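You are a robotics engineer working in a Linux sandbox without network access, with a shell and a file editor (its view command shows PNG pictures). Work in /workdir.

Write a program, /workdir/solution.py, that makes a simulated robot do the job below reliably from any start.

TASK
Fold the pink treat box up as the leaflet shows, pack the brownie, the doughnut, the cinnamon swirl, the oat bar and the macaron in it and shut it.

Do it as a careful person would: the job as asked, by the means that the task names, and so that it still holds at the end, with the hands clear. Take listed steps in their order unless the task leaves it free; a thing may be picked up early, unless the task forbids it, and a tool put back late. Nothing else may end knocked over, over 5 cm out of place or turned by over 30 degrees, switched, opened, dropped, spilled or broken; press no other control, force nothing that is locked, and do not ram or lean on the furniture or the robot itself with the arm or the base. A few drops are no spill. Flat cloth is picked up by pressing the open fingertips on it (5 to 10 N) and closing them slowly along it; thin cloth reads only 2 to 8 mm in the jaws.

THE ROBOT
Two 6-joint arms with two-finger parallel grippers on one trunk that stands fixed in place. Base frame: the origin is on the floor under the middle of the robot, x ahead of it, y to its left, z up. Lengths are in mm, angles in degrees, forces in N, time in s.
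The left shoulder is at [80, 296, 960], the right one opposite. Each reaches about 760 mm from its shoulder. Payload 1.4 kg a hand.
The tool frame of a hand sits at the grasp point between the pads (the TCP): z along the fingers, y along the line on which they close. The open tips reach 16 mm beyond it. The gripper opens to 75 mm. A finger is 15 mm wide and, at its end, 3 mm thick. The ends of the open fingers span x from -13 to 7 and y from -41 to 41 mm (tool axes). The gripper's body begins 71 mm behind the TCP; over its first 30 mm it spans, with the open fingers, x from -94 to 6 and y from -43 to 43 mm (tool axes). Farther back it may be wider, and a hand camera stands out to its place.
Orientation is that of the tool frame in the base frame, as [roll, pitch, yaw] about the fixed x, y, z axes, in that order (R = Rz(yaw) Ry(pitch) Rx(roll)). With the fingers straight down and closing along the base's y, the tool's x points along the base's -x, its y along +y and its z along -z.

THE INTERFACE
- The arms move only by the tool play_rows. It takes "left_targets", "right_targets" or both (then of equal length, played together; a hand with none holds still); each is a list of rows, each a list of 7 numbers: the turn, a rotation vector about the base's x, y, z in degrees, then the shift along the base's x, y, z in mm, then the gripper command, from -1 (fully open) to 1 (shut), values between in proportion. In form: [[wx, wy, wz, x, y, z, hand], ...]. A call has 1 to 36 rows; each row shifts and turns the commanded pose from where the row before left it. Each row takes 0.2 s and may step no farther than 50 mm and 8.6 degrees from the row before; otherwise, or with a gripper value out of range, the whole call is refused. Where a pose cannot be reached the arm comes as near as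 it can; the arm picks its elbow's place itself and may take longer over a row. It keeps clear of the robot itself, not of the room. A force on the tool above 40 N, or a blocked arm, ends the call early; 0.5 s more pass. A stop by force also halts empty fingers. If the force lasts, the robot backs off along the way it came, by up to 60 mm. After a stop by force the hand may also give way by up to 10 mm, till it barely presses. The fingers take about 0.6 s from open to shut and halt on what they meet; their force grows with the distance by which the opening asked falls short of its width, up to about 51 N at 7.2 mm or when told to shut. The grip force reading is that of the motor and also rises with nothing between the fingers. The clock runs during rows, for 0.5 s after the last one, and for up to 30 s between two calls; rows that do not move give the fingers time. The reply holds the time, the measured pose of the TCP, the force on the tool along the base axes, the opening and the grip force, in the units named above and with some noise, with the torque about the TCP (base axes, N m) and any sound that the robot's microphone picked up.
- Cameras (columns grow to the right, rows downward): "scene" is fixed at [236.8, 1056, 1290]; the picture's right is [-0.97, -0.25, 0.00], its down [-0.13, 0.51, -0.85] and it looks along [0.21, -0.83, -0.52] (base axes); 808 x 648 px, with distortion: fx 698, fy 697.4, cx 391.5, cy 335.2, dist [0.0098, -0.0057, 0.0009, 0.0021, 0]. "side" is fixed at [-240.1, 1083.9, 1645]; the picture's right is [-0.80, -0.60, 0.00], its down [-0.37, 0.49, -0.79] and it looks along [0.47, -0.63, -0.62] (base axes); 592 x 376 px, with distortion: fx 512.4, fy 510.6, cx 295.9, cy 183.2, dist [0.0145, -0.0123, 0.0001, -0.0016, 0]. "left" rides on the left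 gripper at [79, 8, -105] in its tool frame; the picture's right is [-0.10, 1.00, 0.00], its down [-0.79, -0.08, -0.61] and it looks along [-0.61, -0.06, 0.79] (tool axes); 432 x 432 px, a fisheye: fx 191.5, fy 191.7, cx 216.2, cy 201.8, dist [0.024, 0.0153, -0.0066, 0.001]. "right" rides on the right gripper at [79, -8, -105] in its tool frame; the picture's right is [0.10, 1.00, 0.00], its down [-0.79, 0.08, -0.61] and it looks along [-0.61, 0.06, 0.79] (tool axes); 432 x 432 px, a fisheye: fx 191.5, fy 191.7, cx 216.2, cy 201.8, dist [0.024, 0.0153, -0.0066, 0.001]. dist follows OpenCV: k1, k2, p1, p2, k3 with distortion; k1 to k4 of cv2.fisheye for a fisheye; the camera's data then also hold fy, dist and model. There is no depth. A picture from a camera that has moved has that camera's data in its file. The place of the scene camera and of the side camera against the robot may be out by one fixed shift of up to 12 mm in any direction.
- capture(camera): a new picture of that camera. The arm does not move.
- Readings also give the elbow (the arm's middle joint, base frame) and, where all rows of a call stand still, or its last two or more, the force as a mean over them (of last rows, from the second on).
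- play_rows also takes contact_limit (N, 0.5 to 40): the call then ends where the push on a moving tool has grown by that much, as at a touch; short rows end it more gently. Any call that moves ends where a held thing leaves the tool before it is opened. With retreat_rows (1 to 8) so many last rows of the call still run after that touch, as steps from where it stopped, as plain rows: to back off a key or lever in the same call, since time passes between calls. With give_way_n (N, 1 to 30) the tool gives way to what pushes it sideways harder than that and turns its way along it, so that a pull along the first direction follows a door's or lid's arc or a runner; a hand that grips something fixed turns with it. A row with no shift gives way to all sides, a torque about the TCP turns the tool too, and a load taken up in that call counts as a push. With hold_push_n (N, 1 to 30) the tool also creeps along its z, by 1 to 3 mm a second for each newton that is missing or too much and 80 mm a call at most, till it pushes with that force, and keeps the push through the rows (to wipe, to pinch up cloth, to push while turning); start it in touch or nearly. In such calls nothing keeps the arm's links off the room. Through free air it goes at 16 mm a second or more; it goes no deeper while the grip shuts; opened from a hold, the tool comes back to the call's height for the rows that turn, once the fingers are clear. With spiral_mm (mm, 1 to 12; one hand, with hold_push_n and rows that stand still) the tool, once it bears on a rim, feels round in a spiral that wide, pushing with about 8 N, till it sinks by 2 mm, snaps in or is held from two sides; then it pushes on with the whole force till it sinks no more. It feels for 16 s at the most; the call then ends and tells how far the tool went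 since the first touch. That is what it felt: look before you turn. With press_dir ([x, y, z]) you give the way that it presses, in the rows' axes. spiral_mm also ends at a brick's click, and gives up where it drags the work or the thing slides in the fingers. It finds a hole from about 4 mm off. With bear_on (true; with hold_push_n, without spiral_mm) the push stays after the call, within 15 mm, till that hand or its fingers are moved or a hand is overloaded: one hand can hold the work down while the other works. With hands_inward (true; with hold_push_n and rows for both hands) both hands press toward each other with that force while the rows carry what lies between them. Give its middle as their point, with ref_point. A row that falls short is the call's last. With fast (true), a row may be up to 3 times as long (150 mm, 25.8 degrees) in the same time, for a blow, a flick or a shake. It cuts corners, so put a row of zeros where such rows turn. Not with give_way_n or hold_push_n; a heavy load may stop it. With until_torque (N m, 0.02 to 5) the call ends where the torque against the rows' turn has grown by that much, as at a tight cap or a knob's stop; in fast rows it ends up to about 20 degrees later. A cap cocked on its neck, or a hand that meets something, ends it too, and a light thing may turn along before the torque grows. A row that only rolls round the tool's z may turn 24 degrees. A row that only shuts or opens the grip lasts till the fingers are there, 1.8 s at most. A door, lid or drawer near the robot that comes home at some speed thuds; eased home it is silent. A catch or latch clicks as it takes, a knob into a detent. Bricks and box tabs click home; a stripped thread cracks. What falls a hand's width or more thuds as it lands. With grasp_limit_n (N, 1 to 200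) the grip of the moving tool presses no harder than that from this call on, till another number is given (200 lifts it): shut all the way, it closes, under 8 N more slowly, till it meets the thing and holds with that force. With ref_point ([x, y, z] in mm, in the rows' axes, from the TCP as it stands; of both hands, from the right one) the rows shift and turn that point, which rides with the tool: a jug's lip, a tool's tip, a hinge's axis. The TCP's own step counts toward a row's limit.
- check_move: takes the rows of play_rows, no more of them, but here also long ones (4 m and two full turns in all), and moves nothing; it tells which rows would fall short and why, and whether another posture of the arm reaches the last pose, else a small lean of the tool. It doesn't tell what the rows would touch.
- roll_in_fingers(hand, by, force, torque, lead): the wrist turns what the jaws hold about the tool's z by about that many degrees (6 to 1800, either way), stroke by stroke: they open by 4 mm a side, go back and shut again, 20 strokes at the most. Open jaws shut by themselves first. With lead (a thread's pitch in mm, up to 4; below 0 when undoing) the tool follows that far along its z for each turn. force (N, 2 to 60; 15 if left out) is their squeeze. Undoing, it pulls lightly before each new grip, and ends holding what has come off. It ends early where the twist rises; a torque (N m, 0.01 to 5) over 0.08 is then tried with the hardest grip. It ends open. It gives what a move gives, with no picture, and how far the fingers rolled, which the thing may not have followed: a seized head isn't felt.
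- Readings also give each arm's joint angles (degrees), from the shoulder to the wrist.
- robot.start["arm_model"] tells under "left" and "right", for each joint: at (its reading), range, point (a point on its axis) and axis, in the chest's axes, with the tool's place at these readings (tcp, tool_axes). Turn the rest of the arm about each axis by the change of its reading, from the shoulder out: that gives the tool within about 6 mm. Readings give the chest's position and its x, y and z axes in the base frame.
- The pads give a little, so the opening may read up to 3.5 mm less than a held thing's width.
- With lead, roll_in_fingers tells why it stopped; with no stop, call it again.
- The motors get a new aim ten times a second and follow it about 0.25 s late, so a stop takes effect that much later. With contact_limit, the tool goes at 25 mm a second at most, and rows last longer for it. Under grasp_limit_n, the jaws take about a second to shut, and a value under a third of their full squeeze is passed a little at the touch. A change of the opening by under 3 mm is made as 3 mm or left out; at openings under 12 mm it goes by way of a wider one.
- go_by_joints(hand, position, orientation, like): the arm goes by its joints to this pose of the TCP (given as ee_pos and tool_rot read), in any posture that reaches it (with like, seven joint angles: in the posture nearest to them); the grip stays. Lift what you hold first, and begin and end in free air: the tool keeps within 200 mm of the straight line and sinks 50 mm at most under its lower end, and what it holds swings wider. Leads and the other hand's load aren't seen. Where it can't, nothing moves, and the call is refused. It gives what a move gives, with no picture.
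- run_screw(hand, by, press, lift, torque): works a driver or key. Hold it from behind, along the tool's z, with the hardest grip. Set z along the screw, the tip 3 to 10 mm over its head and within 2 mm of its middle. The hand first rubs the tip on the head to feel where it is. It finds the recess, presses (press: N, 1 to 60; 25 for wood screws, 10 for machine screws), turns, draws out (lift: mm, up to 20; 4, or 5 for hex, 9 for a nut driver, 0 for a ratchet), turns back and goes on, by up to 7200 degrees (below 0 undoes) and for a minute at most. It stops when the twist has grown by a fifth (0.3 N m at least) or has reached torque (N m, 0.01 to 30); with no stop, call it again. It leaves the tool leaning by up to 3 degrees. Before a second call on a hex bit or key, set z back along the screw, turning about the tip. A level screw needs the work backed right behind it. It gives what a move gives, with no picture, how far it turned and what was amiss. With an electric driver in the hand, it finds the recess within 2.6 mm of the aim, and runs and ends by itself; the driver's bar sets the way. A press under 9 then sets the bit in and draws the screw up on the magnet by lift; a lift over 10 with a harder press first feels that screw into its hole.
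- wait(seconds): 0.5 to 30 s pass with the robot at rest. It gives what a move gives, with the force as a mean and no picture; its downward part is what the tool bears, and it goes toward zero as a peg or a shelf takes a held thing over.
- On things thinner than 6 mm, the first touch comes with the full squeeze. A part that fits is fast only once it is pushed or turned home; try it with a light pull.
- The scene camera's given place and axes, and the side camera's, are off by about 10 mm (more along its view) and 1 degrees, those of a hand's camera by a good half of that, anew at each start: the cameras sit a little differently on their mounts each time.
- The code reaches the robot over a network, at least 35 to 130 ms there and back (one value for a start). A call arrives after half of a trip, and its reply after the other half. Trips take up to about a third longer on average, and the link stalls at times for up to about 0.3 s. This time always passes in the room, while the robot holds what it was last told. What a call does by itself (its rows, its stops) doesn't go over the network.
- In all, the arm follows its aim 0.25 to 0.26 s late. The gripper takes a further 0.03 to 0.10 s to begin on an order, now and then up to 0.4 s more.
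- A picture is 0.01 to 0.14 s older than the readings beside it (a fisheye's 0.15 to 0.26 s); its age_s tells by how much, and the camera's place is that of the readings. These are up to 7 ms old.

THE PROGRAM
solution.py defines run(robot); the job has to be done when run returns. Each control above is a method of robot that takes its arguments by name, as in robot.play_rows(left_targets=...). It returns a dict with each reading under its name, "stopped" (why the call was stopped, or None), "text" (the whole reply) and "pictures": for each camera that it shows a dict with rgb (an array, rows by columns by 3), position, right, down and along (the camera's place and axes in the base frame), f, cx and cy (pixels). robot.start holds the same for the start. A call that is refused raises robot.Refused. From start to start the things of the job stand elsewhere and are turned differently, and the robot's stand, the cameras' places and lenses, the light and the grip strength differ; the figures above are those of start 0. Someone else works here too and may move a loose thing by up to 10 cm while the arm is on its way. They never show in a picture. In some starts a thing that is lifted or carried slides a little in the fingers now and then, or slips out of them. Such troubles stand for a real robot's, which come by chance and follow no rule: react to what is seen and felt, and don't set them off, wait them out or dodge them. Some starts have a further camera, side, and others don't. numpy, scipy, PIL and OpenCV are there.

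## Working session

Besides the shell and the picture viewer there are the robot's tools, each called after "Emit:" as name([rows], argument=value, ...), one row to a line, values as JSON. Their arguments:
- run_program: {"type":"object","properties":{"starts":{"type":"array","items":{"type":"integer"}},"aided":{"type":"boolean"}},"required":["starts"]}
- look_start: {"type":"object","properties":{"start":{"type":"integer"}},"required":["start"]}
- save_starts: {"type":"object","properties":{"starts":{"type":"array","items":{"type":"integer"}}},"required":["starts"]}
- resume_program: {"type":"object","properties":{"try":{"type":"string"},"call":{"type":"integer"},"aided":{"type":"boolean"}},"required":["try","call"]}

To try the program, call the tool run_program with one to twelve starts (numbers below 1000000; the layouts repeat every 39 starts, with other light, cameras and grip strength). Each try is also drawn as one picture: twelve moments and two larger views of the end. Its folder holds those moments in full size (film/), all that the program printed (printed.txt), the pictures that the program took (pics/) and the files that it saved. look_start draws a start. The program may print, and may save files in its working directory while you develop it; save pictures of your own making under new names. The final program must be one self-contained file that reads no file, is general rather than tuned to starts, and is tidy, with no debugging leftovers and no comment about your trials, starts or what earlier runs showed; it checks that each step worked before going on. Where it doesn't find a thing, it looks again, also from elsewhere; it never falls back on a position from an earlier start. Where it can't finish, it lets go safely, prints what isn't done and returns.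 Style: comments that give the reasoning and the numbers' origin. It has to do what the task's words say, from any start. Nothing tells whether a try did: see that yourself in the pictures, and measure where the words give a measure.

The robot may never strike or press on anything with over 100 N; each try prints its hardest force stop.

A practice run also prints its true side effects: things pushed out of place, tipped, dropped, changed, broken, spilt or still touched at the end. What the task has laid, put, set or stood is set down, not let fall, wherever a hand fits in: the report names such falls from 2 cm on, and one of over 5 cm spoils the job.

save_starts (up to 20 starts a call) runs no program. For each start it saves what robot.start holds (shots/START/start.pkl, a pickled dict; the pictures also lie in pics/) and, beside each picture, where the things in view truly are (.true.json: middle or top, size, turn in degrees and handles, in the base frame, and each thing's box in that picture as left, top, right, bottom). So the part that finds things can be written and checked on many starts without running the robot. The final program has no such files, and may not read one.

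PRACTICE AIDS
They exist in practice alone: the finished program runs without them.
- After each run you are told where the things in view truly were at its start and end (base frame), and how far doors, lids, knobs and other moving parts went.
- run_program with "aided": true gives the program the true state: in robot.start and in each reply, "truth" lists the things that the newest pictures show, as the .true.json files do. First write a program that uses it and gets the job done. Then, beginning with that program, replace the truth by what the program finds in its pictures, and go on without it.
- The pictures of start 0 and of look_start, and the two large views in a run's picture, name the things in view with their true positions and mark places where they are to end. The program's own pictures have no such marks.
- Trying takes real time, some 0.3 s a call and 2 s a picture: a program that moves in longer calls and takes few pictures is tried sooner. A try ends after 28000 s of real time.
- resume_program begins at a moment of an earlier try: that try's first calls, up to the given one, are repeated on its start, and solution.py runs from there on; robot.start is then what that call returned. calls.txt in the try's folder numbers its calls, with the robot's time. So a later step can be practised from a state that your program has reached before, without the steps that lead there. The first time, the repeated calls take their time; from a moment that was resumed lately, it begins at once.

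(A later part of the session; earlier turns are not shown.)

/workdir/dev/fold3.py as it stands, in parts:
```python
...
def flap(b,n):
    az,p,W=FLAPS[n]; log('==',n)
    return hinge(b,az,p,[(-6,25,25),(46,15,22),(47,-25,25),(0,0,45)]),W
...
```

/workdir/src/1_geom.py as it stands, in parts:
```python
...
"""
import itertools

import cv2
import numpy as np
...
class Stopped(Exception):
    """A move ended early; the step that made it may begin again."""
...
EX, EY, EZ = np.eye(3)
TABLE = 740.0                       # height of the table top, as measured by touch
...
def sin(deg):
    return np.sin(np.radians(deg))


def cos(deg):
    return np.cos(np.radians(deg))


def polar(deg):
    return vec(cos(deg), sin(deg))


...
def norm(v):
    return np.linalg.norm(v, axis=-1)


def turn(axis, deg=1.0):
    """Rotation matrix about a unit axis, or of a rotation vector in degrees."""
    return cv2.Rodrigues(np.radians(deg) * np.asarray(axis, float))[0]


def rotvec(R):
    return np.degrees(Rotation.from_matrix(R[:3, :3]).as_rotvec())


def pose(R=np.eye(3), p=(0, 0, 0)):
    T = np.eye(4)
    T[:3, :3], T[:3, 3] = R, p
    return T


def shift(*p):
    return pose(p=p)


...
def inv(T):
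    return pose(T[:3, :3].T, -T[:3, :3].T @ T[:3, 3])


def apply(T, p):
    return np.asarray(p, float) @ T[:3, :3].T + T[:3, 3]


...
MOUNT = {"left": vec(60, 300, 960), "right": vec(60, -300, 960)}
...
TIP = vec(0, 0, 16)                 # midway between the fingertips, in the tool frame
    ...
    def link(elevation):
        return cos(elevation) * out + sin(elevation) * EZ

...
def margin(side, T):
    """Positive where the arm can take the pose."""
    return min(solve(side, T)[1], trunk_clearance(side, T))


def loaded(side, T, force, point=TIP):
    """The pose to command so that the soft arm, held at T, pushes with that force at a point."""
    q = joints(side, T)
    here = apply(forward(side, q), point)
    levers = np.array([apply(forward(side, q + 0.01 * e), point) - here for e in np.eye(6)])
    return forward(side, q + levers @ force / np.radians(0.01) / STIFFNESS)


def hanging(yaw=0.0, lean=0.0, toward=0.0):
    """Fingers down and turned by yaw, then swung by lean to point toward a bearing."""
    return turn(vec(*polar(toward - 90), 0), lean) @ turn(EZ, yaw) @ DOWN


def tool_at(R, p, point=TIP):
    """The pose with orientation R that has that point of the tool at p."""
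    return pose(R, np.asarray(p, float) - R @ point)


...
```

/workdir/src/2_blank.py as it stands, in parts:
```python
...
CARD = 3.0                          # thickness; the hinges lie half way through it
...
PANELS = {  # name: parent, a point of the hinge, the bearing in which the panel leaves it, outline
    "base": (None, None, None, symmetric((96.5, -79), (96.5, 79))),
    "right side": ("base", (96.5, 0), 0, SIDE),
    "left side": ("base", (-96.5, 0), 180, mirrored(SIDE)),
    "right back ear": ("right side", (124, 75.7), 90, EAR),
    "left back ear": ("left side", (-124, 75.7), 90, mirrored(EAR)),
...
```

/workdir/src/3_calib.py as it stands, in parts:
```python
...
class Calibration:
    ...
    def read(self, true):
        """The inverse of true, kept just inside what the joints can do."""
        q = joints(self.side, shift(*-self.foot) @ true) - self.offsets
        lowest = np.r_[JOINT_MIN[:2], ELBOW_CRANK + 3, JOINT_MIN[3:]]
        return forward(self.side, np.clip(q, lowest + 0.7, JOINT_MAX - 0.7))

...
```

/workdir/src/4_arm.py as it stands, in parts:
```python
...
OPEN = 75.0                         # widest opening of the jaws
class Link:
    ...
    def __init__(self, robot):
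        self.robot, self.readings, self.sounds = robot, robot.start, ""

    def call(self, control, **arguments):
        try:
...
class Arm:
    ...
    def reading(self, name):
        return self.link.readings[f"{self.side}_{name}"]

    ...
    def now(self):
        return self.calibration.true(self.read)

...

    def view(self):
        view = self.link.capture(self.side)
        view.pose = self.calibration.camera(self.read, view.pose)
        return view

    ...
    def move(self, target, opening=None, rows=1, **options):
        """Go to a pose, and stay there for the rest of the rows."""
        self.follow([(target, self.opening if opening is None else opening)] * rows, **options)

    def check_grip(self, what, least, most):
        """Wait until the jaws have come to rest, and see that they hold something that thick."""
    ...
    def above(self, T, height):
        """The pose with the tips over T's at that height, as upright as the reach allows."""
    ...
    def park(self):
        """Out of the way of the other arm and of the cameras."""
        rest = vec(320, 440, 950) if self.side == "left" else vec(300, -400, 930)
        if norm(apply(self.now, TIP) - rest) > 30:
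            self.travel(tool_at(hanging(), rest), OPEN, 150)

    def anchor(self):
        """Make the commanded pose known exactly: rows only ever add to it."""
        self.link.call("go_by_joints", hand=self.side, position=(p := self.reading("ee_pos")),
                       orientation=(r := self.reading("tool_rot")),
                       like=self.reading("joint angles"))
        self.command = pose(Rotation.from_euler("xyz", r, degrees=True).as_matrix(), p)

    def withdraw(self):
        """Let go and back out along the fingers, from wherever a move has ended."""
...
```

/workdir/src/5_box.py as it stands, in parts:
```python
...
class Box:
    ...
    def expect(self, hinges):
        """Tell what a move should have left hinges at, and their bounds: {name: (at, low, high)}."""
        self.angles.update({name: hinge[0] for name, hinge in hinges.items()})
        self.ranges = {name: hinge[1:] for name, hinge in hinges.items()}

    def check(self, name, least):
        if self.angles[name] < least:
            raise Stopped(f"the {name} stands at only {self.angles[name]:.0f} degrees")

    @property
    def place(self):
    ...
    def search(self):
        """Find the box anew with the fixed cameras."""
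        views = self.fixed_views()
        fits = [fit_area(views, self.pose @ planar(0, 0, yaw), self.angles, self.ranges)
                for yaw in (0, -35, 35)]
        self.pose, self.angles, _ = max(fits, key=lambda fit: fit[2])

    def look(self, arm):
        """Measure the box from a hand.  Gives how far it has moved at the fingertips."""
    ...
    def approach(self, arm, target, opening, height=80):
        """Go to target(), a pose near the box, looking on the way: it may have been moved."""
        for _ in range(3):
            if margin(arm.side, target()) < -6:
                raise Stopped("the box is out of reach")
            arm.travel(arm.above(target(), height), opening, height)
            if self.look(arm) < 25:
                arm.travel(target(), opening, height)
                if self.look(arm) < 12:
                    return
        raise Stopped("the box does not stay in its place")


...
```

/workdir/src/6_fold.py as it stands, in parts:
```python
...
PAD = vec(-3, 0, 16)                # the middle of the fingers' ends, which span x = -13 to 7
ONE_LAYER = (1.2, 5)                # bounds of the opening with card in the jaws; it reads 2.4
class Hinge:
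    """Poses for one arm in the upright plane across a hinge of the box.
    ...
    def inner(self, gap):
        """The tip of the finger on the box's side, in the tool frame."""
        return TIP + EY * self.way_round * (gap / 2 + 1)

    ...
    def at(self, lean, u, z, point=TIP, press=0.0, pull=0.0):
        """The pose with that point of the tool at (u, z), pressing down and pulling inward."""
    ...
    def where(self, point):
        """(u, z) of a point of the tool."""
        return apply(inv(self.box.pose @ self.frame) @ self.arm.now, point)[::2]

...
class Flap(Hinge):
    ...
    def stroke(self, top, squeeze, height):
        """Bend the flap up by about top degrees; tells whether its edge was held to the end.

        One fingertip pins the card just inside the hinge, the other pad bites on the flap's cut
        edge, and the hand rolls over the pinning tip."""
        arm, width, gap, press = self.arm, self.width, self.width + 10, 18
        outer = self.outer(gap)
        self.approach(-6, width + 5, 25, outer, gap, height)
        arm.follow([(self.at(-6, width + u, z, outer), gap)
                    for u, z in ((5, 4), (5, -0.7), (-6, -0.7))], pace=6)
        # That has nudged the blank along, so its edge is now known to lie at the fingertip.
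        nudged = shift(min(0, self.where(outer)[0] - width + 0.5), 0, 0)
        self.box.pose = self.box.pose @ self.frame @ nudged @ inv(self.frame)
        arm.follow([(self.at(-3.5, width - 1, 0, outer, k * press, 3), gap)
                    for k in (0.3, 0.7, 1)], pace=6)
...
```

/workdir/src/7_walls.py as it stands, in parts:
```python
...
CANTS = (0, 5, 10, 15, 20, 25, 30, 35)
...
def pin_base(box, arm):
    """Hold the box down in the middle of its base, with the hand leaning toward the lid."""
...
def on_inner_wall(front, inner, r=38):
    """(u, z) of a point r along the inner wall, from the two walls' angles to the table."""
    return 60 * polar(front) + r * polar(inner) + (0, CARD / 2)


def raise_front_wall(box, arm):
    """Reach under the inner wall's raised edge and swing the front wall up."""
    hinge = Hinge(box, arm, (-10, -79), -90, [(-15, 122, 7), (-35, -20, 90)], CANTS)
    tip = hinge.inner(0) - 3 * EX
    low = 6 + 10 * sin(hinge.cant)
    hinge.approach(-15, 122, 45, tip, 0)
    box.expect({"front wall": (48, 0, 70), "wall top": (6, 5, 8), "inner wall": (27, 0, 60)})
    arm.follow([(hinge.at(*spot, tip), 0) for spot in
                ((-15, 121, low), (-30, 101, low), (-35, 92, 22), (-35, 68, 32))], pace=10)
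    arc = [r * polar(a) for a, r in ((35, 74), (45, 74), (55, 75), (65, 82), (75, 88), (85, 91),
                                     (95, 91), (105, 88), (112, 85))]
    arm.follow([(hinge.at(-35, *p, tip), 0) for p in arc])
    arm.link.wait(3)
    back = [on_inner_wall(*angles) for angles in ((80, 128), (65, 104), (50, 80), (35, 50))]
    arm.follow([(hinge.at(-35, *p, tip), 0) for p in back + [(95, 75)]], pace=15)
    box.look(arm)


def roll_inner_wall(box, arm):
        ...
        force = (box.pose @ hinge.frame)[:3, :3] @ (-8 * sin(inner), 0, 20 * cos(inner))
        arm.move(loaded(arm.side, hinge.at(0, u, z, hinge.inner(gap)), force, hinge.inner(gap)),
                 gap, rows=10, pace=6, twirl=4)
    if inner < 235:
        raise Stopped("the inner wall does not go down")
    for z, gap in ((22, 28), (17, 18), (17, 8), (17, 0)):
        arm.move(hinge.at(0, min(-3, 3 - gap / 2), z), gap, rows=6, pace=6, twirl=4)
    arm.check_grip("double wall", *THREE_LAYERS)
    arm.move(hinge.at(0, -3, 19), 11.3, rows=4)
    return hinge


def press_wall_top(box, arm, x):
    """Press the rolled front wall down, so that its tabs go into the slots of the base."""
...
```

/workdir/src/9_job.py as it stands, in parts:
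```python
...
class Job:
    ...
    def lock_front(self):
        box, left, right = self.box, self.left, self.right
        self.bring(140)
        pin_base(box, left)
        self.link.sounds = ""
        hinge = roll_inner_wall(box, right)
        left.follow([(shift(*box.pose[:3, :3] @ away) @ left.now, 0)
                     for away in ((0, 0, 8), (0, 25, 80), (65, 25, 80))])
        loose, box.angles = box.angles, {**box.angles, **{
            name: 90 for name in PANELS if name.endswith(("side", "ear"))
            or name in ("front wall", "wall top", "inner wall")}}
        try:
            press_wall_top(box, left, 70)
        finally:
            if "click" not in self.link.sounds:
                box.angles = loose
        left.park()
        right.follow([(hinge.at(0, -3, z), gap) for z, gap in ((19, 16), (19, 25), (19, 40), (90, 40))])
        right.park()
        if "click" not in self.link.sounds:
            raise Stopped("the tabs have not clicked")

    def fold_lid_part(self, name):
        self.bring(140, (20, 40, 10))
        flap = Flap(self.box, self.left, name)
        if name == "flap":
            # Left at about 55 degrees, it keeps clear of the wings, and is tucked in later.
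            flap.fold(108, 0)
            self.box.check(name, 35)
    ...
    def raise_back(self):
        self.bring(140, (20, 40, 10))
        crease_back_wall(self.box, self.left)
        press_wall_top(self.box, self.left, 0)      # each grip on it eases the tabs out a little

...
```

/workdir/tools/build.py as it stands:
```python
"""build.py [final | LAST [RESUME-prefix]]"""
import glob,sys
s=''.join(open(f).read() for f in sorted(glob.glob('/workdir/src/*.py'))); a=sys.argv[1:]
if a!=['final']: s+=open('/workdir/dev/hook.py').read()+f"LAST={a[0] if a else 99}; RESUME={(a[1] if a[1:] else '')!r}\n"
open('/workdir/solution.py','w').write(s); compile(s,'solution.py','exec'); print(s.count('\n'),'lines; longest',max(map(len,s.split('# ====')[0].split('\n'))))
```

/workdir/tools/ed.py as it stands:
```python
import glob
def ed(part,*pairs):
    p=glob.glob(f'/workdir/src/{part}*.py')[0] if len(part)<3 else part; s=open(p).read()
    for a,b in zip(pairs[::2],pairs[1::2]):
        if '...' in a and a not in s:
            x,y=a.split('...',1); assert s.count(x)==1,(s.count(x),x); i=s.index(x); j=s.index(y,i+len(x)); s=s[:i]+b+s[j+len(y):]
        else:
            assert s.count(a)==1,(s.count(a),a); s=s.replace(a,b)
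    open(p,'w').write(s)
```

```bash
cd /workdir; tools/lg 089
```

```text
## 089_start1
234 PRINT fold the left side: the left side is not between the fingers
548 PRINT lock the front wall: left arm: stopped in row 29 (right hand): the held thing left the tool; the commanded pose is now the measured one
602 PRINT lock the front wall: the double wall is not between the fingers
655 PRINT lock the front wall: the double wall is not between the fingers
707 PRINT lock the front wall: the double wall is not between the fingers
728 FAIL lock the front wall
464 DONE raise the front wall RS=80 LS=80 RBE=89 LBE=88 RFE=88 LFE=89 FW=49 IW=25 400,185,1
## 089_start22
247 PRINT fold the left side: left arm: stopped in row 15 (left hand): the force on the tool passed its limit at 40 N (the readings are from after the
296 PRINT fold the left side: the left side is not between the fingers
669 PRINT lock the front wall: the tabs have not clicked
707 PRINT lock the front wall: the double wall is not between the fingers
761 PRINT lock the front wall: the double wall is not between the fingers
815 PRINT lock the front wall: the double wall is not between the fingers
833 FAIL lock the front wall
566 DONE raise the front wall RS=80 LS=78 RBE=89 LBE=86 RFE=89 LFE=85 FW=49 IW=25 392,185,2
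## 089_start3
75 PRINT fold the right side: left arm: stopped in row 9 (left hand): the force on the tool passed its limit at 40 N (the readings are from after the 
263 PRINT fold the left side: the left side is not between the fingers
550 PRINT lock the front wall: right arm: stopped in row 5 (right hand): the held thing left the tool; the commanded pose is now the measured one
565 PRINT left arm: row 1 (row 1: the arm would meet the other arm; short by 1.0 mm and 8.0 degrees)
595 PRINT lock the front wall: right arm: stopped in row 4 (right hand): the held thing left the tool; the commanded pose is now the measured one
609 PRINT left arm: row 1 (row 1: the arm would meet the other arm; short by 1.0 mm and 7.0 degrees)
648 PRINT lock the front wall: the double wall is not between the fingers
695 PRINT lock the front wall: right arm: stopped in row 11 (right hand): the held thing left the tool; the commanded pose is now the measured one
709 PRINT left arm: row 1 (row 1: the arm would meet the other arm; short by 1.0 mm and 5.0 degrees)
714 FAIL lock the front wall
492 DONE raise the front wall RS=79 LS=79 RBE=82 LBE=88 RFE=89 LFE=89 FW=49 IW=22 392,184,7
```

```bash
cd /workdir; tools/lg 089_start1 10 | sed -n '1,2p;9,27p'; tools/lg 089_start22 10 | sed -n '1,2p;12,31p';  tools/lg 089_start3 10 | sed -n '1,2p;14,24p'
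```

```text
## 089_start1
465 == 10 lock the front wall (call 257)
480 m l bring+20 p101,-0,73 e0,-0,-2 F0,0,-1 g40.4/0 | 385,140,-1 RS=80
480 look l bring+21 #48 d3 n143 a0.99 z3.0 err 2.0,2.1,1.0 FW=50(48) WT=7(1) IW=16(25)
483 look l pin_base+5 #49 d2 n326 a0.99 z1.7 err 1.6,3.8,1.1 FW=48(48) WT=8(1) IW=16(25)
486 look l pin_base+5 #50 d2 n202 a0.99 z0.5 err 1.7,2.0,0.7 FW=48(48) WT=9(1) IW=16(25)
488 m l pin_base+6 p4,18,2 e-5,-15,18 F-0,3,24 g0.0/40 | 385,140,-1
493 look r roll_inner_wall+12 #51 d2 n147 a0.98 z-1.9 err 0.5,2.0,0.5 FW=50(48) WT=8(1) IW=14(25)
496 look r roll_inner_wall+12 #52 d2 n219 a0.96 z-1.4 err 1.7,1.6,0.6 FW=70(48) WT=8(1) IW=20(25)
502 m r roll_inner_wall+21 p-55,-75,56 e4,16,6 F1,1,7 g70.3/1 | 385,139,-1 FW=86 WT=11 IW=88
505 m r roll_inner_wall+30 p-55,-72,48 e11,26,6 F2,3,5 g64.6/2 | 385,139,-1 LFE=94 FW=89 IW=98
508 m r roll_inner_wall+30 p-55,-75,39 e12,30,5 F2,3,5 g61.9/2 | 385,139,-1 LS=83 LFE=91 IW=108
511 m r roll_inner_wall+30 p-55,-78,34 e13,34,6 F1,4,7 g59.4/2 | 385,139,-1 RS=83 WT=14 IW=114
514 m r roll_inner_wall+30 p-55,-80,29 e13,36,6 F1,3,7 g54.8/3 | 385,138,0 WT=18 IW=118
516 m r roll_inner_wall+30 p-54,-82,26 e13,38,5 F0,5,5 g50.2/3 | 385,138,0 RS=86 LS=86 WT=22 IW=120
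519 m r roll_inner_wall+30 p-54,-84,24 e13,38,4 F1,5,3 g45.8/2 | 385,137,0 IW=124
522 m r roll_inner_wall+35 p-55,-70,24 e0,-2,2 F-1,-3,4 g28.2/2 | 386,136,0
524 m r roll_inner_wall+35 p-55,-75,22 e0,-2,5 F0,-2,7 g19.2/11 | 386,136,0 WT=36
526 m r roll_inner_wall+35 p-55,-79,20 e0,-3,3 F-0,0,9 g9.4/11 | 386,136,0 LS=88 WT=55 IW=122
528 m r roll_inner_wall+35 p-55,-79,20 e-0,-3,3 F0,-2,6 g8.2/57 | 386,136,0 RS=88
529 m r roll_inner_wall+36 p-55,-79,20 e-0,-3,3 F1,-2,5 g8.2/58 | 386,136,0
## 089_start22
567 == 10 lock the front wall (call 314)
588 look l pin_base+5 #66 d2 n191 a0.99 z-0.6 err -0.4,2.3,-0.3 FW=48(48) WT=9(1) IW=17(25)
591 m l pin_base+6 p5,17,-0 e-5,-16,16 F-0,1,22 g0.0/38 | 391,139,0
595 look r roll_inner_wall+12 #67 d7 n130 a0.98 z-2.9 err -0.0,-3.6,0.6 FW=51(48) WT=8(1) IW=15(25)
598 look r roll_inner_wall+12 #68 d4 n125 a0.95 z-3.4 err 2.0,-0.5,-0.4 FW=67(48) WT=8(1) IW=15(25)
605 m r roll_inner_wall+21 p-55,-75,56 e4,16,7 F-1,-0,6 g70.2/1 | 391,139,0 LFE=90 FW=89 WT=10 IW=85
608 m r roll_inner_wall+30 p-56,-74,49 e10,24,7 F1,2,6 g64.4/2 | 391,139,0 IW=98
611 m r roll_inner_wall+30 p-55,-77,42 e12,28,7 F2,3,7 g64.4/1 | 391,139,0 IW=106
613 m r roll_inner_wall+30 p-56,-79,36 e12,32,7 F1,4,9 g60.1/2 | 391,138,0 RS=83 LS=83 WT=14 IW=112
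616 m r roll_inner_wall+30 p-55,-80,30 e13,35,6 F1,4,7 g55.4/2 | 391,138,0 WT=20 IW=116
619 m r roll_inner_wall+30 p-55,-83,27 e13,36,5 F0,5,5 g50.8/2 | 391,137,0 RS=85 LS=85 WT=25 IW=119
622 m r roll_inner_wall+30 p-55,-86,23 e12,37,4 F0,5,3 g45.4/3 | 391,137,0 WT=28 IW=124
626 m r roll_inner_wall+35 p-55,-71,24 e0,-3,2 F0,0,3 g28.1/2 | 391,134,1 WT=24
628 m r roll_inner_wall+35 p-54,-76,21 e1,-3,4 F0,-2,7 g19.1/8 | 391,134,1 WT=37
629 m r roll_inner_wall+35 p-55,-80,20 e0,-4,3 F-1,-3,5 g9.7/16 | 391,134,1 RS=87 LS=87 WT=54
632 m r roll_inner_wall+35 p-55,-80,20 e0,-4,3 F1,1,6 g8.3/49 | 391,134,1 WT=57 IW=122
632 m r roll_inner_wall+36 p-55,-80,20 e0,-4,3 F1,0,5 g8.3/49 | 391,134,1
634 m r roll_inner_wall+37 p-54,-78,20 e1,-2,1 F-1,-3,2 g12.2/6 | 391,134,1 WT=51
636 m l lock_front+6 p68,42,81 e-0,-1,1 F-3,0,0 g0.0/39 | 391,135,1
642 look l press_wall_top+7 #69 d1 n86 a0.98 z2.5 err 1.4,3.1,-0.2 FW=88(90) WT=20(53) IW=75(121)
644 look l press_wall_top+7 #70 d4 n36 a0.99 z2.4 err -0.3,6.5,0.0 FW=90(90) WT=19(53) IW=75(121)
## 089_start3
493 == 10 lock the front wall (call 282)
521 look r roll_inner_wall+12 #55 d4 n220 a0.98 z-4.7 err 7.3,-5.4,-0.0 FW=47(48) WT=9(1) IW=18(22)
524 look r roll_inner_wall+12 #56 d5 n186 a0.97 z-3.2 err 6.9,-1.6,-0.5 FW=45(48) WT=8(1) IW=18(22)
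531 m r roll_inner_wall+21 p-55,-75,56 e4,16,7 F-2,-2,6 g70.4/0 | 378,151,1 FW=87 WT=10 IW=88
534 m r roll_inner_wall+30 p-55,-74,49 e11,24,8 F2,2,5 g64.6/1 | 378,151,1 WT=8 IW=98
536 m r roll_inner_wall+30 p-56,-78,40 e11,26,5 F1,4,3 g64.6/2 | 378,151,1 RS=82 LS=82 FW=90 IW=112
539 m r roll_inner_wall+30 p-56,-81,32 e12,32,6 F-0,3,6 g58.8/2 | 378,151,1 WT=15 IW=116
542 m r roll_inner_wall+30 p-56,-82,28 e12,36,6 F1,4,5 g52.4/2 | 378,150,1 RS=85 LS=85 WT=20 IW=119
545 m r roll_inner_wall+30 p-56,-85,25 e11,37,5 F1,5,3 g47.9/2 | 378,149,2 WT=24 IW=122
548 m r roll_inner_wall+35 p-57,-74,25 e-2,-6,3 F1,-1,6 g28.2/3 | 378,146,3 IW=125
550 m r roll_inner_wall+35 p-56,-81,22 e-1,-8,5 F0,1,0 g17.0/7 | 378,146,3 RS=87 LS=87 WT=43 IW=123
550 PRINT lock the front wall: right arm: stopped in row 5 (right hand): the held thing left the tool; the commanded pose is now the measured one
```

```bash
cd /workdir; tools/lg 089_start1 3 | sed -n '3,23p'; tools/lg 089_start3 1 | sed -n '5,16p'
```

```text
188 look l stroke+7 #11 d0 n218 a0.99 z-1.3 err -0.3,1.7,0.7 LS=-1(0)
190 look l stroke+7 #12 d0 n144 a0.99 z-2.6 err 0.0,1.3,0.6 LS=-1(0)
192 m l stroke+8 p-123,0,3 e-11,0,0 F-2,2,10 g64.0/0 | 386,189,-1
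194 m l stroke+13 p-125,2,-1 e-23,-8,3 F-9,5,34 g64.0/0 | 386,189,-1
195 m l stroke+16 p-128,1,-1 e3,-10,6 F-0,5,28 g56.7/11 | 385,188,-1
199 m l stroke+20 p-120,0,17 e-33,-3,25 F-0,3,24 g48.4/16 | 387,189,-1 LS=34
201 m l stroke+25 p-124,-1,33 e-1,-1,-1 F0,0,-2 g68.5/0 | 387,189,-1 LS=10
203 look l stroke+7 #13 d1 n144 a0.99 z-1.6 err -0.4,1.4,0.6 LS=9(10)
205 look l stroke+7 #14 d0 n108 a0.99 z-0.7 err -0.0,1.7,0.7 LS=9(10)
207 m l stroke+8 p-123,0,3 e-10,0,-0 F-4,2,9 g63.6/1 | 387,189,-1
208 m l stroke+13 p-122,1,0 e-20,-8,4 F-3,3,31 g63.4/0 | 388,188,-1
210 m l stroke+16 p-125,1,-1 e3,-11,5 F-5,5,31 g56.4/17 | 386,188,-1
215 m l stroke+20 p-114,1,22 e-30,-0,31 F-2,1,16 g48.0/15 | 388,188,-1 LS=58
217 m l stroke+25 p-116,-1,40 e0,-1,-1 F1,-1,-1 g68.0/0 | 387,188,-1 LS=25
217 look l lift+7 #15 d4 n154 a0.99 z0.4 err -3.5,2.9,0.6 LS=26(25)
219 look l pinch+6 #16 d3 n119 a0.98 z-1.4 err -0.8,2.7,0.7 LS=27(25)
221 look l pinch+6 #17 d1 n112 a0.98 z-1.5 err -0.4,3.4,0.8 LS=26(25)
230 m l pinch+14 p-91,-1,33 e5,-1,1 F-0,-0,4 g7.6/14 | 407,186,-1 LS=72
231 m l pinch+15 p-84,-2,34 e13,-2,2 F1,1,4 g2.9/22 | 407,186,-1 LS=84
231 m l pinch+15 p-83,-2,34 e13,-2,2 F0,0,3 g2.7/22 | 407,186,-1
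233 m l pinch+17 p-85,-1,36 e-1,-1,3 F-4,3,11 g8.4/29 | 424,188,1 LS=58
54 m l stroke+8 p120,1,2 e8,1,-0 F4,-0,1 g64.3/1 | 379,255,37
56 m l stroke+13 p117,1,-1 e22,5,11 F2,2,18 g64.3/1 | 379,255,37
58 m l stroke+16 p119,1,-1 e4,7,12 F5,-1,20 g58.1/14 | 379,255,38
62 m l stroke+20 p109,1,11 e26,-4,19 F2,-0,14 g38.4/0 | 378,254,37 RS=10
64 m l stroke+25 p113,1,31 e1,1,-0 F1,-1,-2 g58.5/0 | 377,253,37
66 look l stroke+7 #2 d3 n185 a0.99 z0.0 err 6.2,-2.9,0.1 RS=11(10)
67 look l stroke+7 #3 d1 n183 a0.99 z0.6 err 5.5,-2.4,0.1 RS=10(10)
70 m l stroke+8 p119,0,2 e7,0,-0 F2,-0,1 g63.6/0 | 377,253,37
71 m l stroke+13 p117,-0,-1 e22,3,11 F4,-1,18 g63.6/1 | 377,253,37
73 m l stroke+16 p119,-1,-1 e5,6,12 F4,-1,19 g57.8/16 | 378,254,37
75 m l stroke+20 p121,-0,9 e34,-4,11 F-1,2,1 g51.7/0 | 376,252,37
75 PRINT fold the right side: left arm: stopped in row 9 (left hand): the force on the tool passed its limit at 40 N (the readings are from after the 
```

```bash
cd /workdir; tools/lg 089_start22 10 | sed -n '32,52p' | cut -c1-120; tools/lg 089_start1 10 | sed -n '30,33p' | cut -c1-120; grep -A9 "548 PRINT" runs/089_start1/log.txt | tail -9 | cut -c1-140
```

```text
651 m l press_wall_top+8 p81,-63,34 e-3,0,4 F-3,3,4 g0.0/38 | 392,135,0
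657 m l press_wall_top+11 p70,-70,82 e0,1,-2 F1,-1,-1 g0.0/38 | 392,135,0 WT=53
662 ! the right forearm leant on something, up to 6 N : 
664 m r lock_front+17 p-55,-76,87 e-0,-0,-3 F0,1,-2 g39.6/1 | 386,123,0 z776 FW=84 WT=35 IW=90 BW=2
669 PRINT lock the front wall: the tabs have not clicked
677 look l pin_base+5 #71 d3 n279 a0.97 z-0.2 err 0.2,1.1,0.9 FW=54(51) WT=17(29) IW=83(74)
679 look l pin_base+5 #72 d1 n198 a0.99 z-0.2 err -0.9,1.7,0.5 FW=53(51) WT=16(29) IW=86(74)
682 m l pin_base+6 p4,17,-0 e-5,-16,16 F1,2,22 g0.0/42 | 388,138,0
687 look r roll_inner_wall+12 #73 d5 n147 a0.98 z-2.2 err 0.8,-2.5,0.9 FW=56(51) WT=17(29) IW=86(74)
690 look r roll_inner_wall+12 #74 d3 n159 a0.97 z-4.1 err 3.9,-2.6,0.6 FW=52(51) WT=22(29) IW=87(74)
694 m r roll_inner_wall+21 p-60,-90,51 e-0,1,2 F-1,-2,-1 g70.6/0 | 388,138,0 FW=40
697 m r roll_inner_wall+30 p-68,-107,32 e0,2,1 F-1,-0,1 g60.5/0 | 388,138,0 LFE=80
700 m r roll_inner_wall+35 p-69,-101,33 e-14,-33,11 F-4,-7,23 g30.2/19 | 388,137,1 LS=69 LFE=66 FW=43 WT=40 IW=48
702 m r roll_inner_wall+35 p-68,-102,33 e-13,-29,16 F-5,-4,31 g25.9/44 | 388,137,1 LS=67 WT=54 IW=28
704 m r roll_inner_wall+35 p-69,-103,32 e-14,-27,15 F-3,-4,32 g25.6/51 | 388,137,1 LFE=64
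706 m r roll_inner_wall+35 p-69,-103,32 e-14,-27,15 F-4,-6,32 g24.5/46 | 388,137,1 IW=25
707 m r roll_inner_wall+36 p-69,-103,32 e-14,-27,15 F-4,-5,33 g24.5/45 | 388,137,1 LS=65
707 PRINT lock the front wall: the double wall is not between the fingers
730 look l pin_base+5 #75 d2 n216 a0.93 z0.1 err 0.5,0.7,0.1 FW=46(44) WT=8(29) IW=62(46)
732 look l pin_base+5 #76 d10 n113 a0.97 z1.2 err -9.5,0.5,-1.7 FW=63(44) WT=4(29) IW=59(46)
735 m l pin_base+6 p6,18,0 e-4,-16,16 F0,1,20 g0.0/42 | 387,139,1
539 look l press_wall_top+7 #53 d2 n89 a0.99 z2.7 err 1.9,3.5,0.3 FW=89(90) WT=20(53) IW=90(121)
541 look l press_wall_top+7 #54 d4 n38 a0.99 z2.6 err -1.5,6.2,0.3 FW=92(90) WT=20(53) IW=73(121)
548 m l press_wall_top+8 p67,-72,59 e-16,-9,28 F3,-0,8 g0.0/40 | 386,136,0 WT=68 IW=109
548 PRINT lock the front wall: left arm: stopped in row 29 (right hand): the held thing left the tool; the commanded pos
549   m l withdraw+5 p62,-71,61 e-6,1,-0 F-0,1,4 g13.8/0 | 386,136,0
551   m l withdraw+6 p75,-55,113 e1,2,-4 F-4,1,-1 g13.9/0 | 386,136,0 WT=63 IW=113
552   m l withdraw+7 p74,-52,123 e-1,2,-7 F0,-1,-0 g13.9/0 | 386,136,0
554   m r withdraw+5 p-54,-79,23 e-0,-0,-0 F1,2,-1 g25.8/2 | 385,130,1 z743 WT=51 IW=105
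556   m r withdraw+6 p-67,-81,81 e-1,-2,-1 F-1,-1,-1 g25.8/1 | 370,123,-1 z784
557   ! right hand out of reach, approached as far as the arm can : row 2 (row 2: the arm would meet the other arm; short by 16.0 mm and 5.0
557   m r withdraw+7 p-65,-80,97 e2,0,-33 F0,1,0 g25.8/1 | 369,123,-2 z797
558   ! right hand out of reach, approached as far as the arm can : row 1 (row 1: the arm would meet the other arm; short by 3.0 mm and 0.0 
558   m r withdraw+5 p-65,-80,97 e0,-0,-3 F1,1,0 g39.8/0 | 373,125,0 RS=80 LS=80 LFE=88 FW=51 WT=34 IW=75
```

```bash
cd /workdir; python3 - <<'EOF'
exec(open('/workdir/tools/ed.py').read())
ed('1','import itertools\n','import itertools\nimport re\n')
ed('4','''        self.robot, self.readings, self.sounds = robot, robot.start, ""
''','''        self.robot, self.readings, self.sounds = robot, robot.start, ""
        self.adrift = set(MOUNT)                    # arms whose commanded pose is not known exactly
''','''    def follow(self, way...{why}")
''','''    def rows_to(self, target, opening, pace, twirl):
        """The rows that take the commanded pose to a true pose."""
        def remaining():
            return np.r_[rotvec(goal @ inv(self.command)), (goal - self.command)[:3, 3]]

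        self.target, self.opening, goal = target, opening, self.calibration.read(target)
        count = max(1, norm(remaining()[:3]) / twirl, norm(remaining()[3:]) / pace)
        for left in range(int(np.ceil(count)), 0, -1):
            row = np.round(remaining() / left, 1)           # as the robot rounds them
            self.command = pose(turn(row[:3]) @ self.command[:3, :3], self.command[:3, 3] + row[3:])
            yield np.r_[row, np.clip(1 - 2 * opening / OPEN, -1, 1)].tolist()

    def follow(self, way, pace=25.0, twirl=7.0, squeeze=None):
        """Go through (pose, opening) pairs, by at most pace mm and twirl degrees a row."""
        legs, rows = zip(*[(leg, row) for leg, stop in enumerate(way)
                           for row in self.rows_to(*stop, pace, twirl)])
        limit = {"grasp_limit_n": squeeze} if squeeze else {}
        for i in range(0, len(rows), 36):
            reply = self.link.call("play_rows", **{self.side + "_targets": list(rows[i:i + 36])},
                                   **limit)
            why = reply["stopped"] or next((reply[k] for k in reply if "out of reach" in k), None)
            if why:
                self.command, self.link.adrift = self.read, set(MOUNT)
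                # Card that yields in the jaws counts as lost; check_grip tells whether it is.
                eased = re.search(r"row (\\d+).*held thing left", why)
                if not eased:
                    raise Stopped(f"{self.side} arm: {why}")
                return self.follow(way[legs[:i + int(eased[1])][-1]:], pace, twirl)
''','''        """Make the commanded pose known exactly: rows only ever add to it."""
...p)
''','''        """In free air, make the commanded pose known again: rows only ever add to it."""
        if self.side in self.link.adrift:
            here = self.read
            self.link.call("go_by_joints", hand=self.side, position=self.reading("ee_pos"),
                           orientation=self.reading("tool_rot"), like=self.reading("joint angles"))
            self.command = here
            self.link.adrift.remove(self.side)
''','''        """Let go and back out...continue
''','''        """Let go, back out along the fingers and move away from the other hand."""
        aside = shift(0, np.sign(MOUNT[self.side][1] - self.now[1, 3]) * 70, 0)
        for _ in range(3):
            try:
                if apply(self.now, TIP)[2] < TABLE + 110:
                    self.move(self.now @ shift(0, 0, -4), OPEN * (self.gap > 1), rows=3, squeeze=200)
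                    self.move(shift(0, 0, 25) @ self.now @ shift(0, 0, -45), pace=12)
                self.move(self.above(aside @ self.now, 130))
                return self.anchor()
            except Stopped:
                continue
''')
ed('5','''opening, height)
            if self.look(arm) < 25''','''opening, height)
            arm.anchor()
            if self.look(arm) < 25''','''degrees")
''','''degrees")
        self.ranges = {}
''')
ed('6','''        arm, width, gap, press = self.arm, self.width, self.width + 10, 18
''','''        arm, width, gap = self.arm, self.width, self.width + 10
''','''        arm.follow([(self.at(-3.5, width - 1, 0, outer, k * press, 3), gap)...twirl=5)
''','''        press = 0
        for _ in range(3):
            press = arm.trim(press, 18)
            arm.move(self.at(-3.5, width - 1, 0, outer, press, 3), pace=6)
        u = self.where(self.inner(gap))[0]
        arm.move(self.at(-2.5, u + 3, CARD, self.inner(gap - 3), press, 3), gap - 25, rows=3,
                 twirl=2, squeeze=squeeze)
        pin = self.inner(arm.gap)
        u = self.where(pin)[0]
        for leans in np.array_split(np.arange(0, top + 1, 2.3), top // 15):
            press = arm.trim(press, 17 if leans[0] < 30 else 14)
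            arm.follow([(self.at(lean, u, CARD, pin, press, 3), gap - 25) for lean in leans],
                       twirl=5)
''','''        self.stroke(32, 15, 80)...                return
''','''        height = 80
        for _ in range(6):
            fresh = self.angle < 5          # an unbroken crease lets the edge slip early anyway
            try:
                held = self.stroke(*((32, 15) if fresh else (46, 20)), height)
                height = 30
            except Stopped as why:
                if "force" not in str(why):
                    raise
                self.arm.withdraw()
                held, height = False, 80
            self.expect(27 if held and not fresh else 12, 5, 40)
            self.box.look(self.arm)
            if self.angle > (16 if held and not fresh else 22):
                return
''','''        """Shut the jaws on the raised flap...        arm, hinge = self.arm, TIP + EZ * (self.width - 22)
''','''        """Shut the jaws on the raised flap while rising, which levers it upright."""
        arm, width, angle = self.arm, self.width, self.angle
        edge_u, edge_z = width * polar(angle) + (0, CARD / 2)
        depth = min(24, edge_z - 5)                 # how far up the outer pad the edge lies
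        gap, z = max(30, edge_u + 14), edge_z - depth
        self.approach(0, edge_u + 7, edge_z + 2 if angle < 40 else width + 12, self.outer(gap), gap,
                      25 if angle < 40 else 80)
        self.expect(max(angle, 45), 0, 95)
        arm.move(self.at(0, edge_u + 7, z, self.outer(gap)))
        angles = np.arange(angle, 91)
        spans = (depth * cos(angles) + CARD) / sin(angles)  # the jaws' opening at each angle
        way = []
        for span in np.r_[np.arange(spans[0], 6, -4), CARD]:
            a = np.interp(-span, -spans, angles)
            # At first the hinge is pressed on the table, whose friction helps the edge to bite.
            u, z = width * polar(a) + (CARD / 2, np.interp(a, (35, 65), (-1.5, 2.5)) - depth)
            way += [(self.at(0, u, z, self.outer(span)), span - 4 if span > 15 else 0)] * 2
        arm.follow(way[:1] * 2, pace=4, squeeze=25)
        arm.follow(way, pace=8)
        arm.check_grip(self.name, *ONE_LAYER)

    def overfold(self, top, seconds):
        """Turn the held flap about its hinge to top degrees, let the crease set, and let go."""
        arm, hinge = self.arm, TIP + EZ * (self.where(TIP)[1] - CARD)
''')
ed('4','''    def view(self)''','''    def trim(self, asked, wanted):
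        """The next push to ask for: near the trunk the arm is up to twice as stiff as reckoned."""
        return np.clip(asked + np.clip(0.6 * (wanted - self.pressing), -8, 9), -6, wanted + 7)

    def view(self)''')
ed('7','"wall top": (6, 5, 8), "inner wall": (27, 0, 60)','"inner wall": (25, 0, 60)',
'''def roll_inner_wall(box, arm):...    arm.follow(way, pace=6, twirl=4)
''','''def roll_inner_wall(hinge):
    """Push the inner wall up, over the ears and down, and pinch it against the front wall."""
    box, arm = hinge.box, hinge.arm
    front, bend = box.angles["front wall"], box.angles["wall top"] + box.angles["inner wall"]

    def pushing(lean, front, inner, gap, force):
        """The inner fingertip pushing square on the inner wall."""
        return hinge.at(lean, *on_inner_wall(front, inner), hinge.inner(gap), -force * cos(inner),
                        force * sin(inner)), gap

    if bend < 70:
        hinge.approach(-35, *(on_inner_wall(front, front + bend) + 22 * polar(front + bend - 90)),
                       hinge.inner(0), 0, 115)
        # The creases are alike, so the inner wall bends about half as far as the front wall.  The
        # jaws open on the way, so that the outer finger comes down outside.
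        way = [pushing(lean, f, f + max(bend, b), gap, force) for lean, f, b, gap, force in (
            (-35, front, 0, 0, 0), (-35, 60, 35, 0, 1), (-35, 70, 40, 0, 1.5), (-30, 80, 50, 0, 2),
            (-20, 87, 63, 20, 2), (-10, 88, 84, 60, 4), (0, 88, 102, 70, 6)) if f >= front]
    else:
        # Rolled once before, it lies too flat for that: the outer finger raises the front wall.
        outer = hinge.outer(41)
        hinge.approach(-40, *(48 * polar(front) + (22, 0)), outer, 41, 115)
        way = [(hinge.at(lean, *(48 * polar(f) + (2, 0)), outer), 41)
               for lean, f in ((-40, front), (-40, 70), (-30, 82), (-15, 90))]
        way.append(pushing(0, 90, 200, 41, 6))
    # What the walls spring back to if they have to be let go.
    box.expect({"front wall": (51, 25, 92), "wall top": (28, 5, 40), "inner wall": (74, 15, 95)})
    arm.follow(way, pace=6, twirl=4)
''','''    arm.move(hinge.at(0, -3, 19), 11.3, rows=4)
    return hinge
''','''    arm.move(hinge.at(0, -3, 19), 10.5, rows=4)     # the wall grows thicker as it seats


def let_front_wall_go(hinge):
    """Leave along the inner wall's arc, since it springs open unless its tabs are in."""
    hinge.arm.follow([(hinge.at(0, *spot, hinge.inner(gap)), gap) for *spot, gap in (
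        (-13, 22, 20), (-20, 26, 36), (-30, 35, 60), (-38, 55, OPEN), (-32, 75, OPEN),
        (-20, 95, OPEN), (-10, 125, OPEN))], pace=12, squeeze=200)
''','''def press_wall_top(box, arm, x):...pace=10)
''','''def press_wall_top(box, arm, x, y):
    """Press the rolled front wall down, so that its tabs go into the slots of the base.

    Tells whether the fingertips stayed on it."""
    def spot(z, aside):
        return box.pose @ tool_at(turn(EY, aside) @ hanging(-90, 18, -90), (x, y, z), PAD)

    def pressing(press):
        return loaded(arm.side, spot(60 - press / 4, aside), -press * EZ, PAD), 0

    # At the wall's end the hand also leans away from the other one, as far as it can.
    aside = max(np.linspace(x / 5, 0, 4), key=lambda a: min(4, margin(arm.side, spot(70, a))))
    box.approach(arm, lambda: spot(78, aside), 0, 85)
    press = 20
    arm.follow([pressing(p) for p in np.linspace(0, press, 14)], pace=8)
    for _ in range(5):
        on_top = apply(arm.now, PAD)[2] > TABLE + 45
        if on_top:
            press = arm.trim(press, 31)             # the tabs go home at about 29 N
            arm.follow([pressing(press)] * 6, pace=3, twirl=1)
    arm.follow([pressing(press / 2), pressing(0)] * int(on_top) + [(spot(85, aside), 0)], pace=10)
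    return on_top
''')
ed('9','''        pin_base(box, left)
        self.link.sounds...clicked")
''','''        pin_base(box, left)
        hinge = Hinge(box, right, (-55, -79), -90, [(-35, 70, 80), (0, 0, 60), (0, 0, 17)], CANTS[3:])
        square = {name: 90 for name in PANELS if name.endswith(("side", "ear", "front wall"))}
        self.link.sounds, sprung = "", None
        try:
            roll_inner_wall(hinge)
            sprung = box.angles, box.ranges
            box.angles, box.ranges = {**box.angles, **square, "wall top": 55, "inner wall": 121}, {}
            left.follow([(shift(*box.pose[:3, :3] @ away) @ left.now, 0)
                         for away in ((0, 0, 8), (0, 25, 80), (65, 25, 80))])
            for y in (-76.5, -74, -79, -76.5):
                if press_wall_top(box, left, 70, y) and "click" in self.link.sounds:
                    break
            left.move(shift(0, 130, 30) @ left.now)
            left.park()
        finally:
            if sprung and "click" not in self.link.sounds:
                box.angles, box.ranges = sprung
            if hinge.where(TIP)[1] < 45:
                let_front_wall_go(hinge)
        right.park()
        if "click" not in self.link.sounds:
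            raise Stopped("the tabs have not clicked")
        box.angles.update({"wall top": 88, "inner wall": 92})
''','press_wall_top(self.box, self.left, 0)   ','press_wall_top(self.box, self.left, 0, -76)')
EOF
python3 tools/build.py 99 089_start22; grep "==" runs/089_start22/log.txt | tail -1
```

```text
1495 lines; longest 102
567 == 10 lock the front wall (call 314)
```

Emit:
resume_program(try="089_start22", call=314, aided=true)

```text
start 22: the program ran to its end; ended at 947 s after 181 calls; force stops 1, the hardest at 40 N; side effects: none; picture: runs/090_start22/film.png
truly, at the start (base frame, mm): pink treat box middle [447.0, 167.0, 741.0], turned -4.0 degrees; brownie middle [363.0, -135.0, 766.0], turned -83.0 degrees; pink treat box inside top [447.0, 169.0, 743.0], turned -4.0 degrees; doughnut middle [447.0, -130.0, 763.0], turned -87.0 degrees; cinnamon swirl middle [532.0, -125.0, 763.0], turned -47.0 degrees; oat bar middle [392.0, -237.0, 763.0], turned 0.0 degrees; macaron middle [511.0, -230.0, 764.0], turned -87.0 degrees; pink treat box left front ear middle [317.0, 70.0, 741.0], turned to -0.0 degrees (shut 90.0, open 0.0); serving board middle [449.0, -185.0, 746.0], turned -87.0 degrees; pink treat box left side middle [324.0, 175.0, 741.0], turned to 0.0 degrees (shut 90.0, open 0.0); pink treat box wall top middle [438.0, 31.0, 741.0], turned to -0.0 degrees (shut 90.0, open 0.0); pink treat box front wall middle [440.0, 61.0, 741.0], turned to -0.0 degrees (shut 90.0, open 0.0); pink treat box inner wall middle [436.0, 2.0, 741.0], turned to -0.0 degrees (shut 90.0, open 0.0); pink treat box left back ear middle [331.0, 280.0, 741.0], turned to 0.0 degrees (shut 90.0, open 0.0); pink treat box back wall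 middle [454.0, 272.0, 741.0], turned to -0.0 degrees (shut 90.0, open 0.0); pink treat box right front ear middle [563.0, 54.0, 741.0], turned to -0.0 degrees (shut 90.0, open 0.0)
truly, at the end (base frame, mm): pink treat box middle [390.0, 109.0, 742.0], turned 4.0 degrees; brownie middle [363.0, -135.0, 766.0], turned -83.0 degrees; pink treat box inside top [390.0, 111.0, 743.0], turned 4.0 degrees; doughnut middle [447.0, -130.0, 763.0], turned -87.0 degrees; cinnamon swirl middle [532.0, -125.0, 763.0], turned -47.0 degrees; oat bar middle [392.0, -237.0, 763.0], turned 0.0 degrees; macaron middle [511.0, -230.0, 764.0], turned -87.0 degrees; pink treat box lid flap middle [368.0, 411.0, 742.0], turned to 0.0 degrees (shut 90.0, open 0.0); pink treat box lid middle [375.0, 315.0, 741.0], turned to -0.0 degrees (shut 90.0, open 0.0); pink treat box left lid wing middle [263.0, 310.0, 742.0], turned to 0.1 degrees (shut 90.0, open 0.0); pink treat box right lid wing middle [487.0, 327.0, 742.0], turned to 0.2 degrees (shut 90.0, open 0.0); pink treat box left back ear middle [312.0, 182.0, 773.0], turned to 85.7 degrees (shut 90.0, open 0.0); pink treat box back wall middle [382.0, 215.0, 742.0], turned to -0.0 degrees (shut 90.0, open 0.0); serving board middle [449.0, -185.0, 746.0], turned -87.0 degrees; pink treat box right back ear middle [457.0, 191.0, 773.0], turned to 88.3 degrees (shut 90.0, open 0.0); pink treat box left side middle [289.0, 102.0, 768.0], turned to 80.1 degrees (shut 90.0, open 0.0)
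truly, parts that move: pink treat box left front ear turns from 90 (shut) to 0 (open) degrees: -0 at the start, -0.8 to 146.5 on the way, 83.6 at the end; pink treat box left side turns from 90 (shut) to 0 (open) degrees: 0 at the start, 0 to 134.9 on the way, 80.1 at the end; pink treat box wall top turns from 90 (shut) to 0 (open) degrees: -0 at the start, -0.2 to 69.5 on the way, 37.9 at the end; pink treat box front wall turns from 90 (shut) to 0 (open) degrees: -0 at the start, -0.1 to 91.5 on the way, 52.3 at the end; pink treat box inner wall turns from 90 (shut) to 0 (open) degrees: -0 at the start, -0 to 124.8 on the way, 71.5 at the end; pink treat box left back ear turns from 90 (shut) to 0 (open) degrees: 0 at the start, -0.8 to 149.3 on the way, 85.7 at the end; pink treat box back wall turns from 90 (shut) to 0 (open) degrees: -0 at the start, -0.6 to 0.2 on the way, -0 at the end; pink treat box right front ear turns from 90 (shut) to 0 (open) degrees: -0 at the start, -0.7 to 153.4 on the way, 86.8 at the end
lock the front wall: right arm: row 12 (row 12: the arm would meet the other arm; short by 7.0 mm and 0.0 degrees)
lock the front wall: left arm: row 5 (row 5: the arm would meet the other arm; short by 1.0 mm and 5.0 degrees)
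lock the front wall: the box does not look as it should
lock the front wall: left arm: row 17 (row 17: joint 4 at its end (1 is at the shoulder); short by 5.0 mm and 4.0 degrees)
```

```bash
cd /workdir; tools/lg 090; tools/lg 090 10 "press_wall|let_|!|lock" | cut -c1-130 | head -24
```

```text
## 090_start22
672 PRINT lock the front wall: right arm: row 12 (row 12: the arm would meet the other arm; short by 7.0 mm and 0.0 degrees)
762 PRINT lock the front wall: left arm: row 5 (row 5: the arm would meet the other arm; short by 1.0 mm and 5.0 degrees)
857 PRINT lock the front wall: the box does not look as it should
932 PRINT lock the front wall: left arm: row 17 (row 17: joint 4 at its end (1 is at the shoulder); short by 5.0 mm and 4.0 degrees)
946 FAIL lock the front wall
## 090_start22
568 == 10 lock the front wall (call 315)
639 m l lock_front+11 p69,42,81 e-0,-0,0 F-4,1,0 g0.0/39 | 391,135,1
645 look l press_wall_top+12 #7 d3 n86 a0.99 z3.1 err 0.5,0.0,-0.3
646 look l press_wall_top+12 #8 d5 n29 a0.98 z1.8 err -2.9,-5.3,0.7
652 m l press_wall_top+14 p70,-70,55 e-10,-3,17 F1,0,26 g0.0/38 | 391,136,0
654 m l press_wall_top+19 p69,-70,54 e-12,-3,19 F2,-0,29 g0.0/39 | 391,136,0
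656 m l press_wall_top+19 p69,-70,53 e-13,-4,20 F-0,2,28 g0.0/38 | 391,136,0
658 m l press_wall_top+19 p69,-70,52 e-14,-4,20 F1,-0,30 g0.0/38 | 391,136,0
660 m l press_wall_top+19 p69,-70,51 e-14,-4,21 F-1,1,28 g0.0/39 | 391,136,0
662 m l press_wall_top+19 p68,-69,50 e-15,-4,21 F-1,-0,29 g0.0/39 | 391,136,0
664 m l press_wall_top+20 p70,-73,80 e1,1,-5 F-2,2,-0 g0.0/38 | 391,136,0 WT=67
666 look l press_wall_top+12 #9 d5 n80 a0.99 z3.0 err -0.0,0.5,0.8
668 look l press_wall_top+12 #11 d-1 n19 a0.98 z0.5 err -0.0,2.5,0.8
672 ! right hand out of reach, approached as far as the arm can : row 12 (row 12: the arm would meet the other arm; short by 7.0 m
672 m r let_front_wall_go+2 p-56,-108,117 e-1,-1,-8 F1,0,-0 g74.9/0 | 390,129,1 RS=80 LS=80 RFE=87 LFE=84 FW=51 WT=38 IW=72
672 PRINT lock the front wall: right arm: row 12 (row 12: the arm would meet the other arm; short by 7.0 mm and 0.0 degrees)
757 m l lock_front+11 p62,21,99 e-4,-19,16 F-3,-0,0 g0.0/42 | 391,126,2 RFE=90
759 ! left hand out of reach, approached as far as the arm can : row 5 (row 5: the arm would meet the other arm; short by 1.0 mm a
762 m r let_front_wall_go+2 p-54,-107,123 e1,0,-2 F1,2,0 g74.9/0 | 391,123,2 RS=80 LS=80 RFE=87 LFE=83 FW=52 WT=38 IW=72
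762 PRINT lock the front wall: left arm: row 5 (row 5: the arm would meet the other arm; short by 1.0 mm and 5.0 degrees)
845 m l lock_front+11 p67,44,81 e0,1,1 F-3,0,-0 g0.0/40 | 391,120,3 RFE=90
851 look l press_wall_top+12 #20 d1 n48 a0.98 z2.3 err 1.8,-0.1,-0.2
853 look l press_wall_top+12 #22 d-1 n20 a0.97 z0.4 err -0.7,3.1,0.5
```

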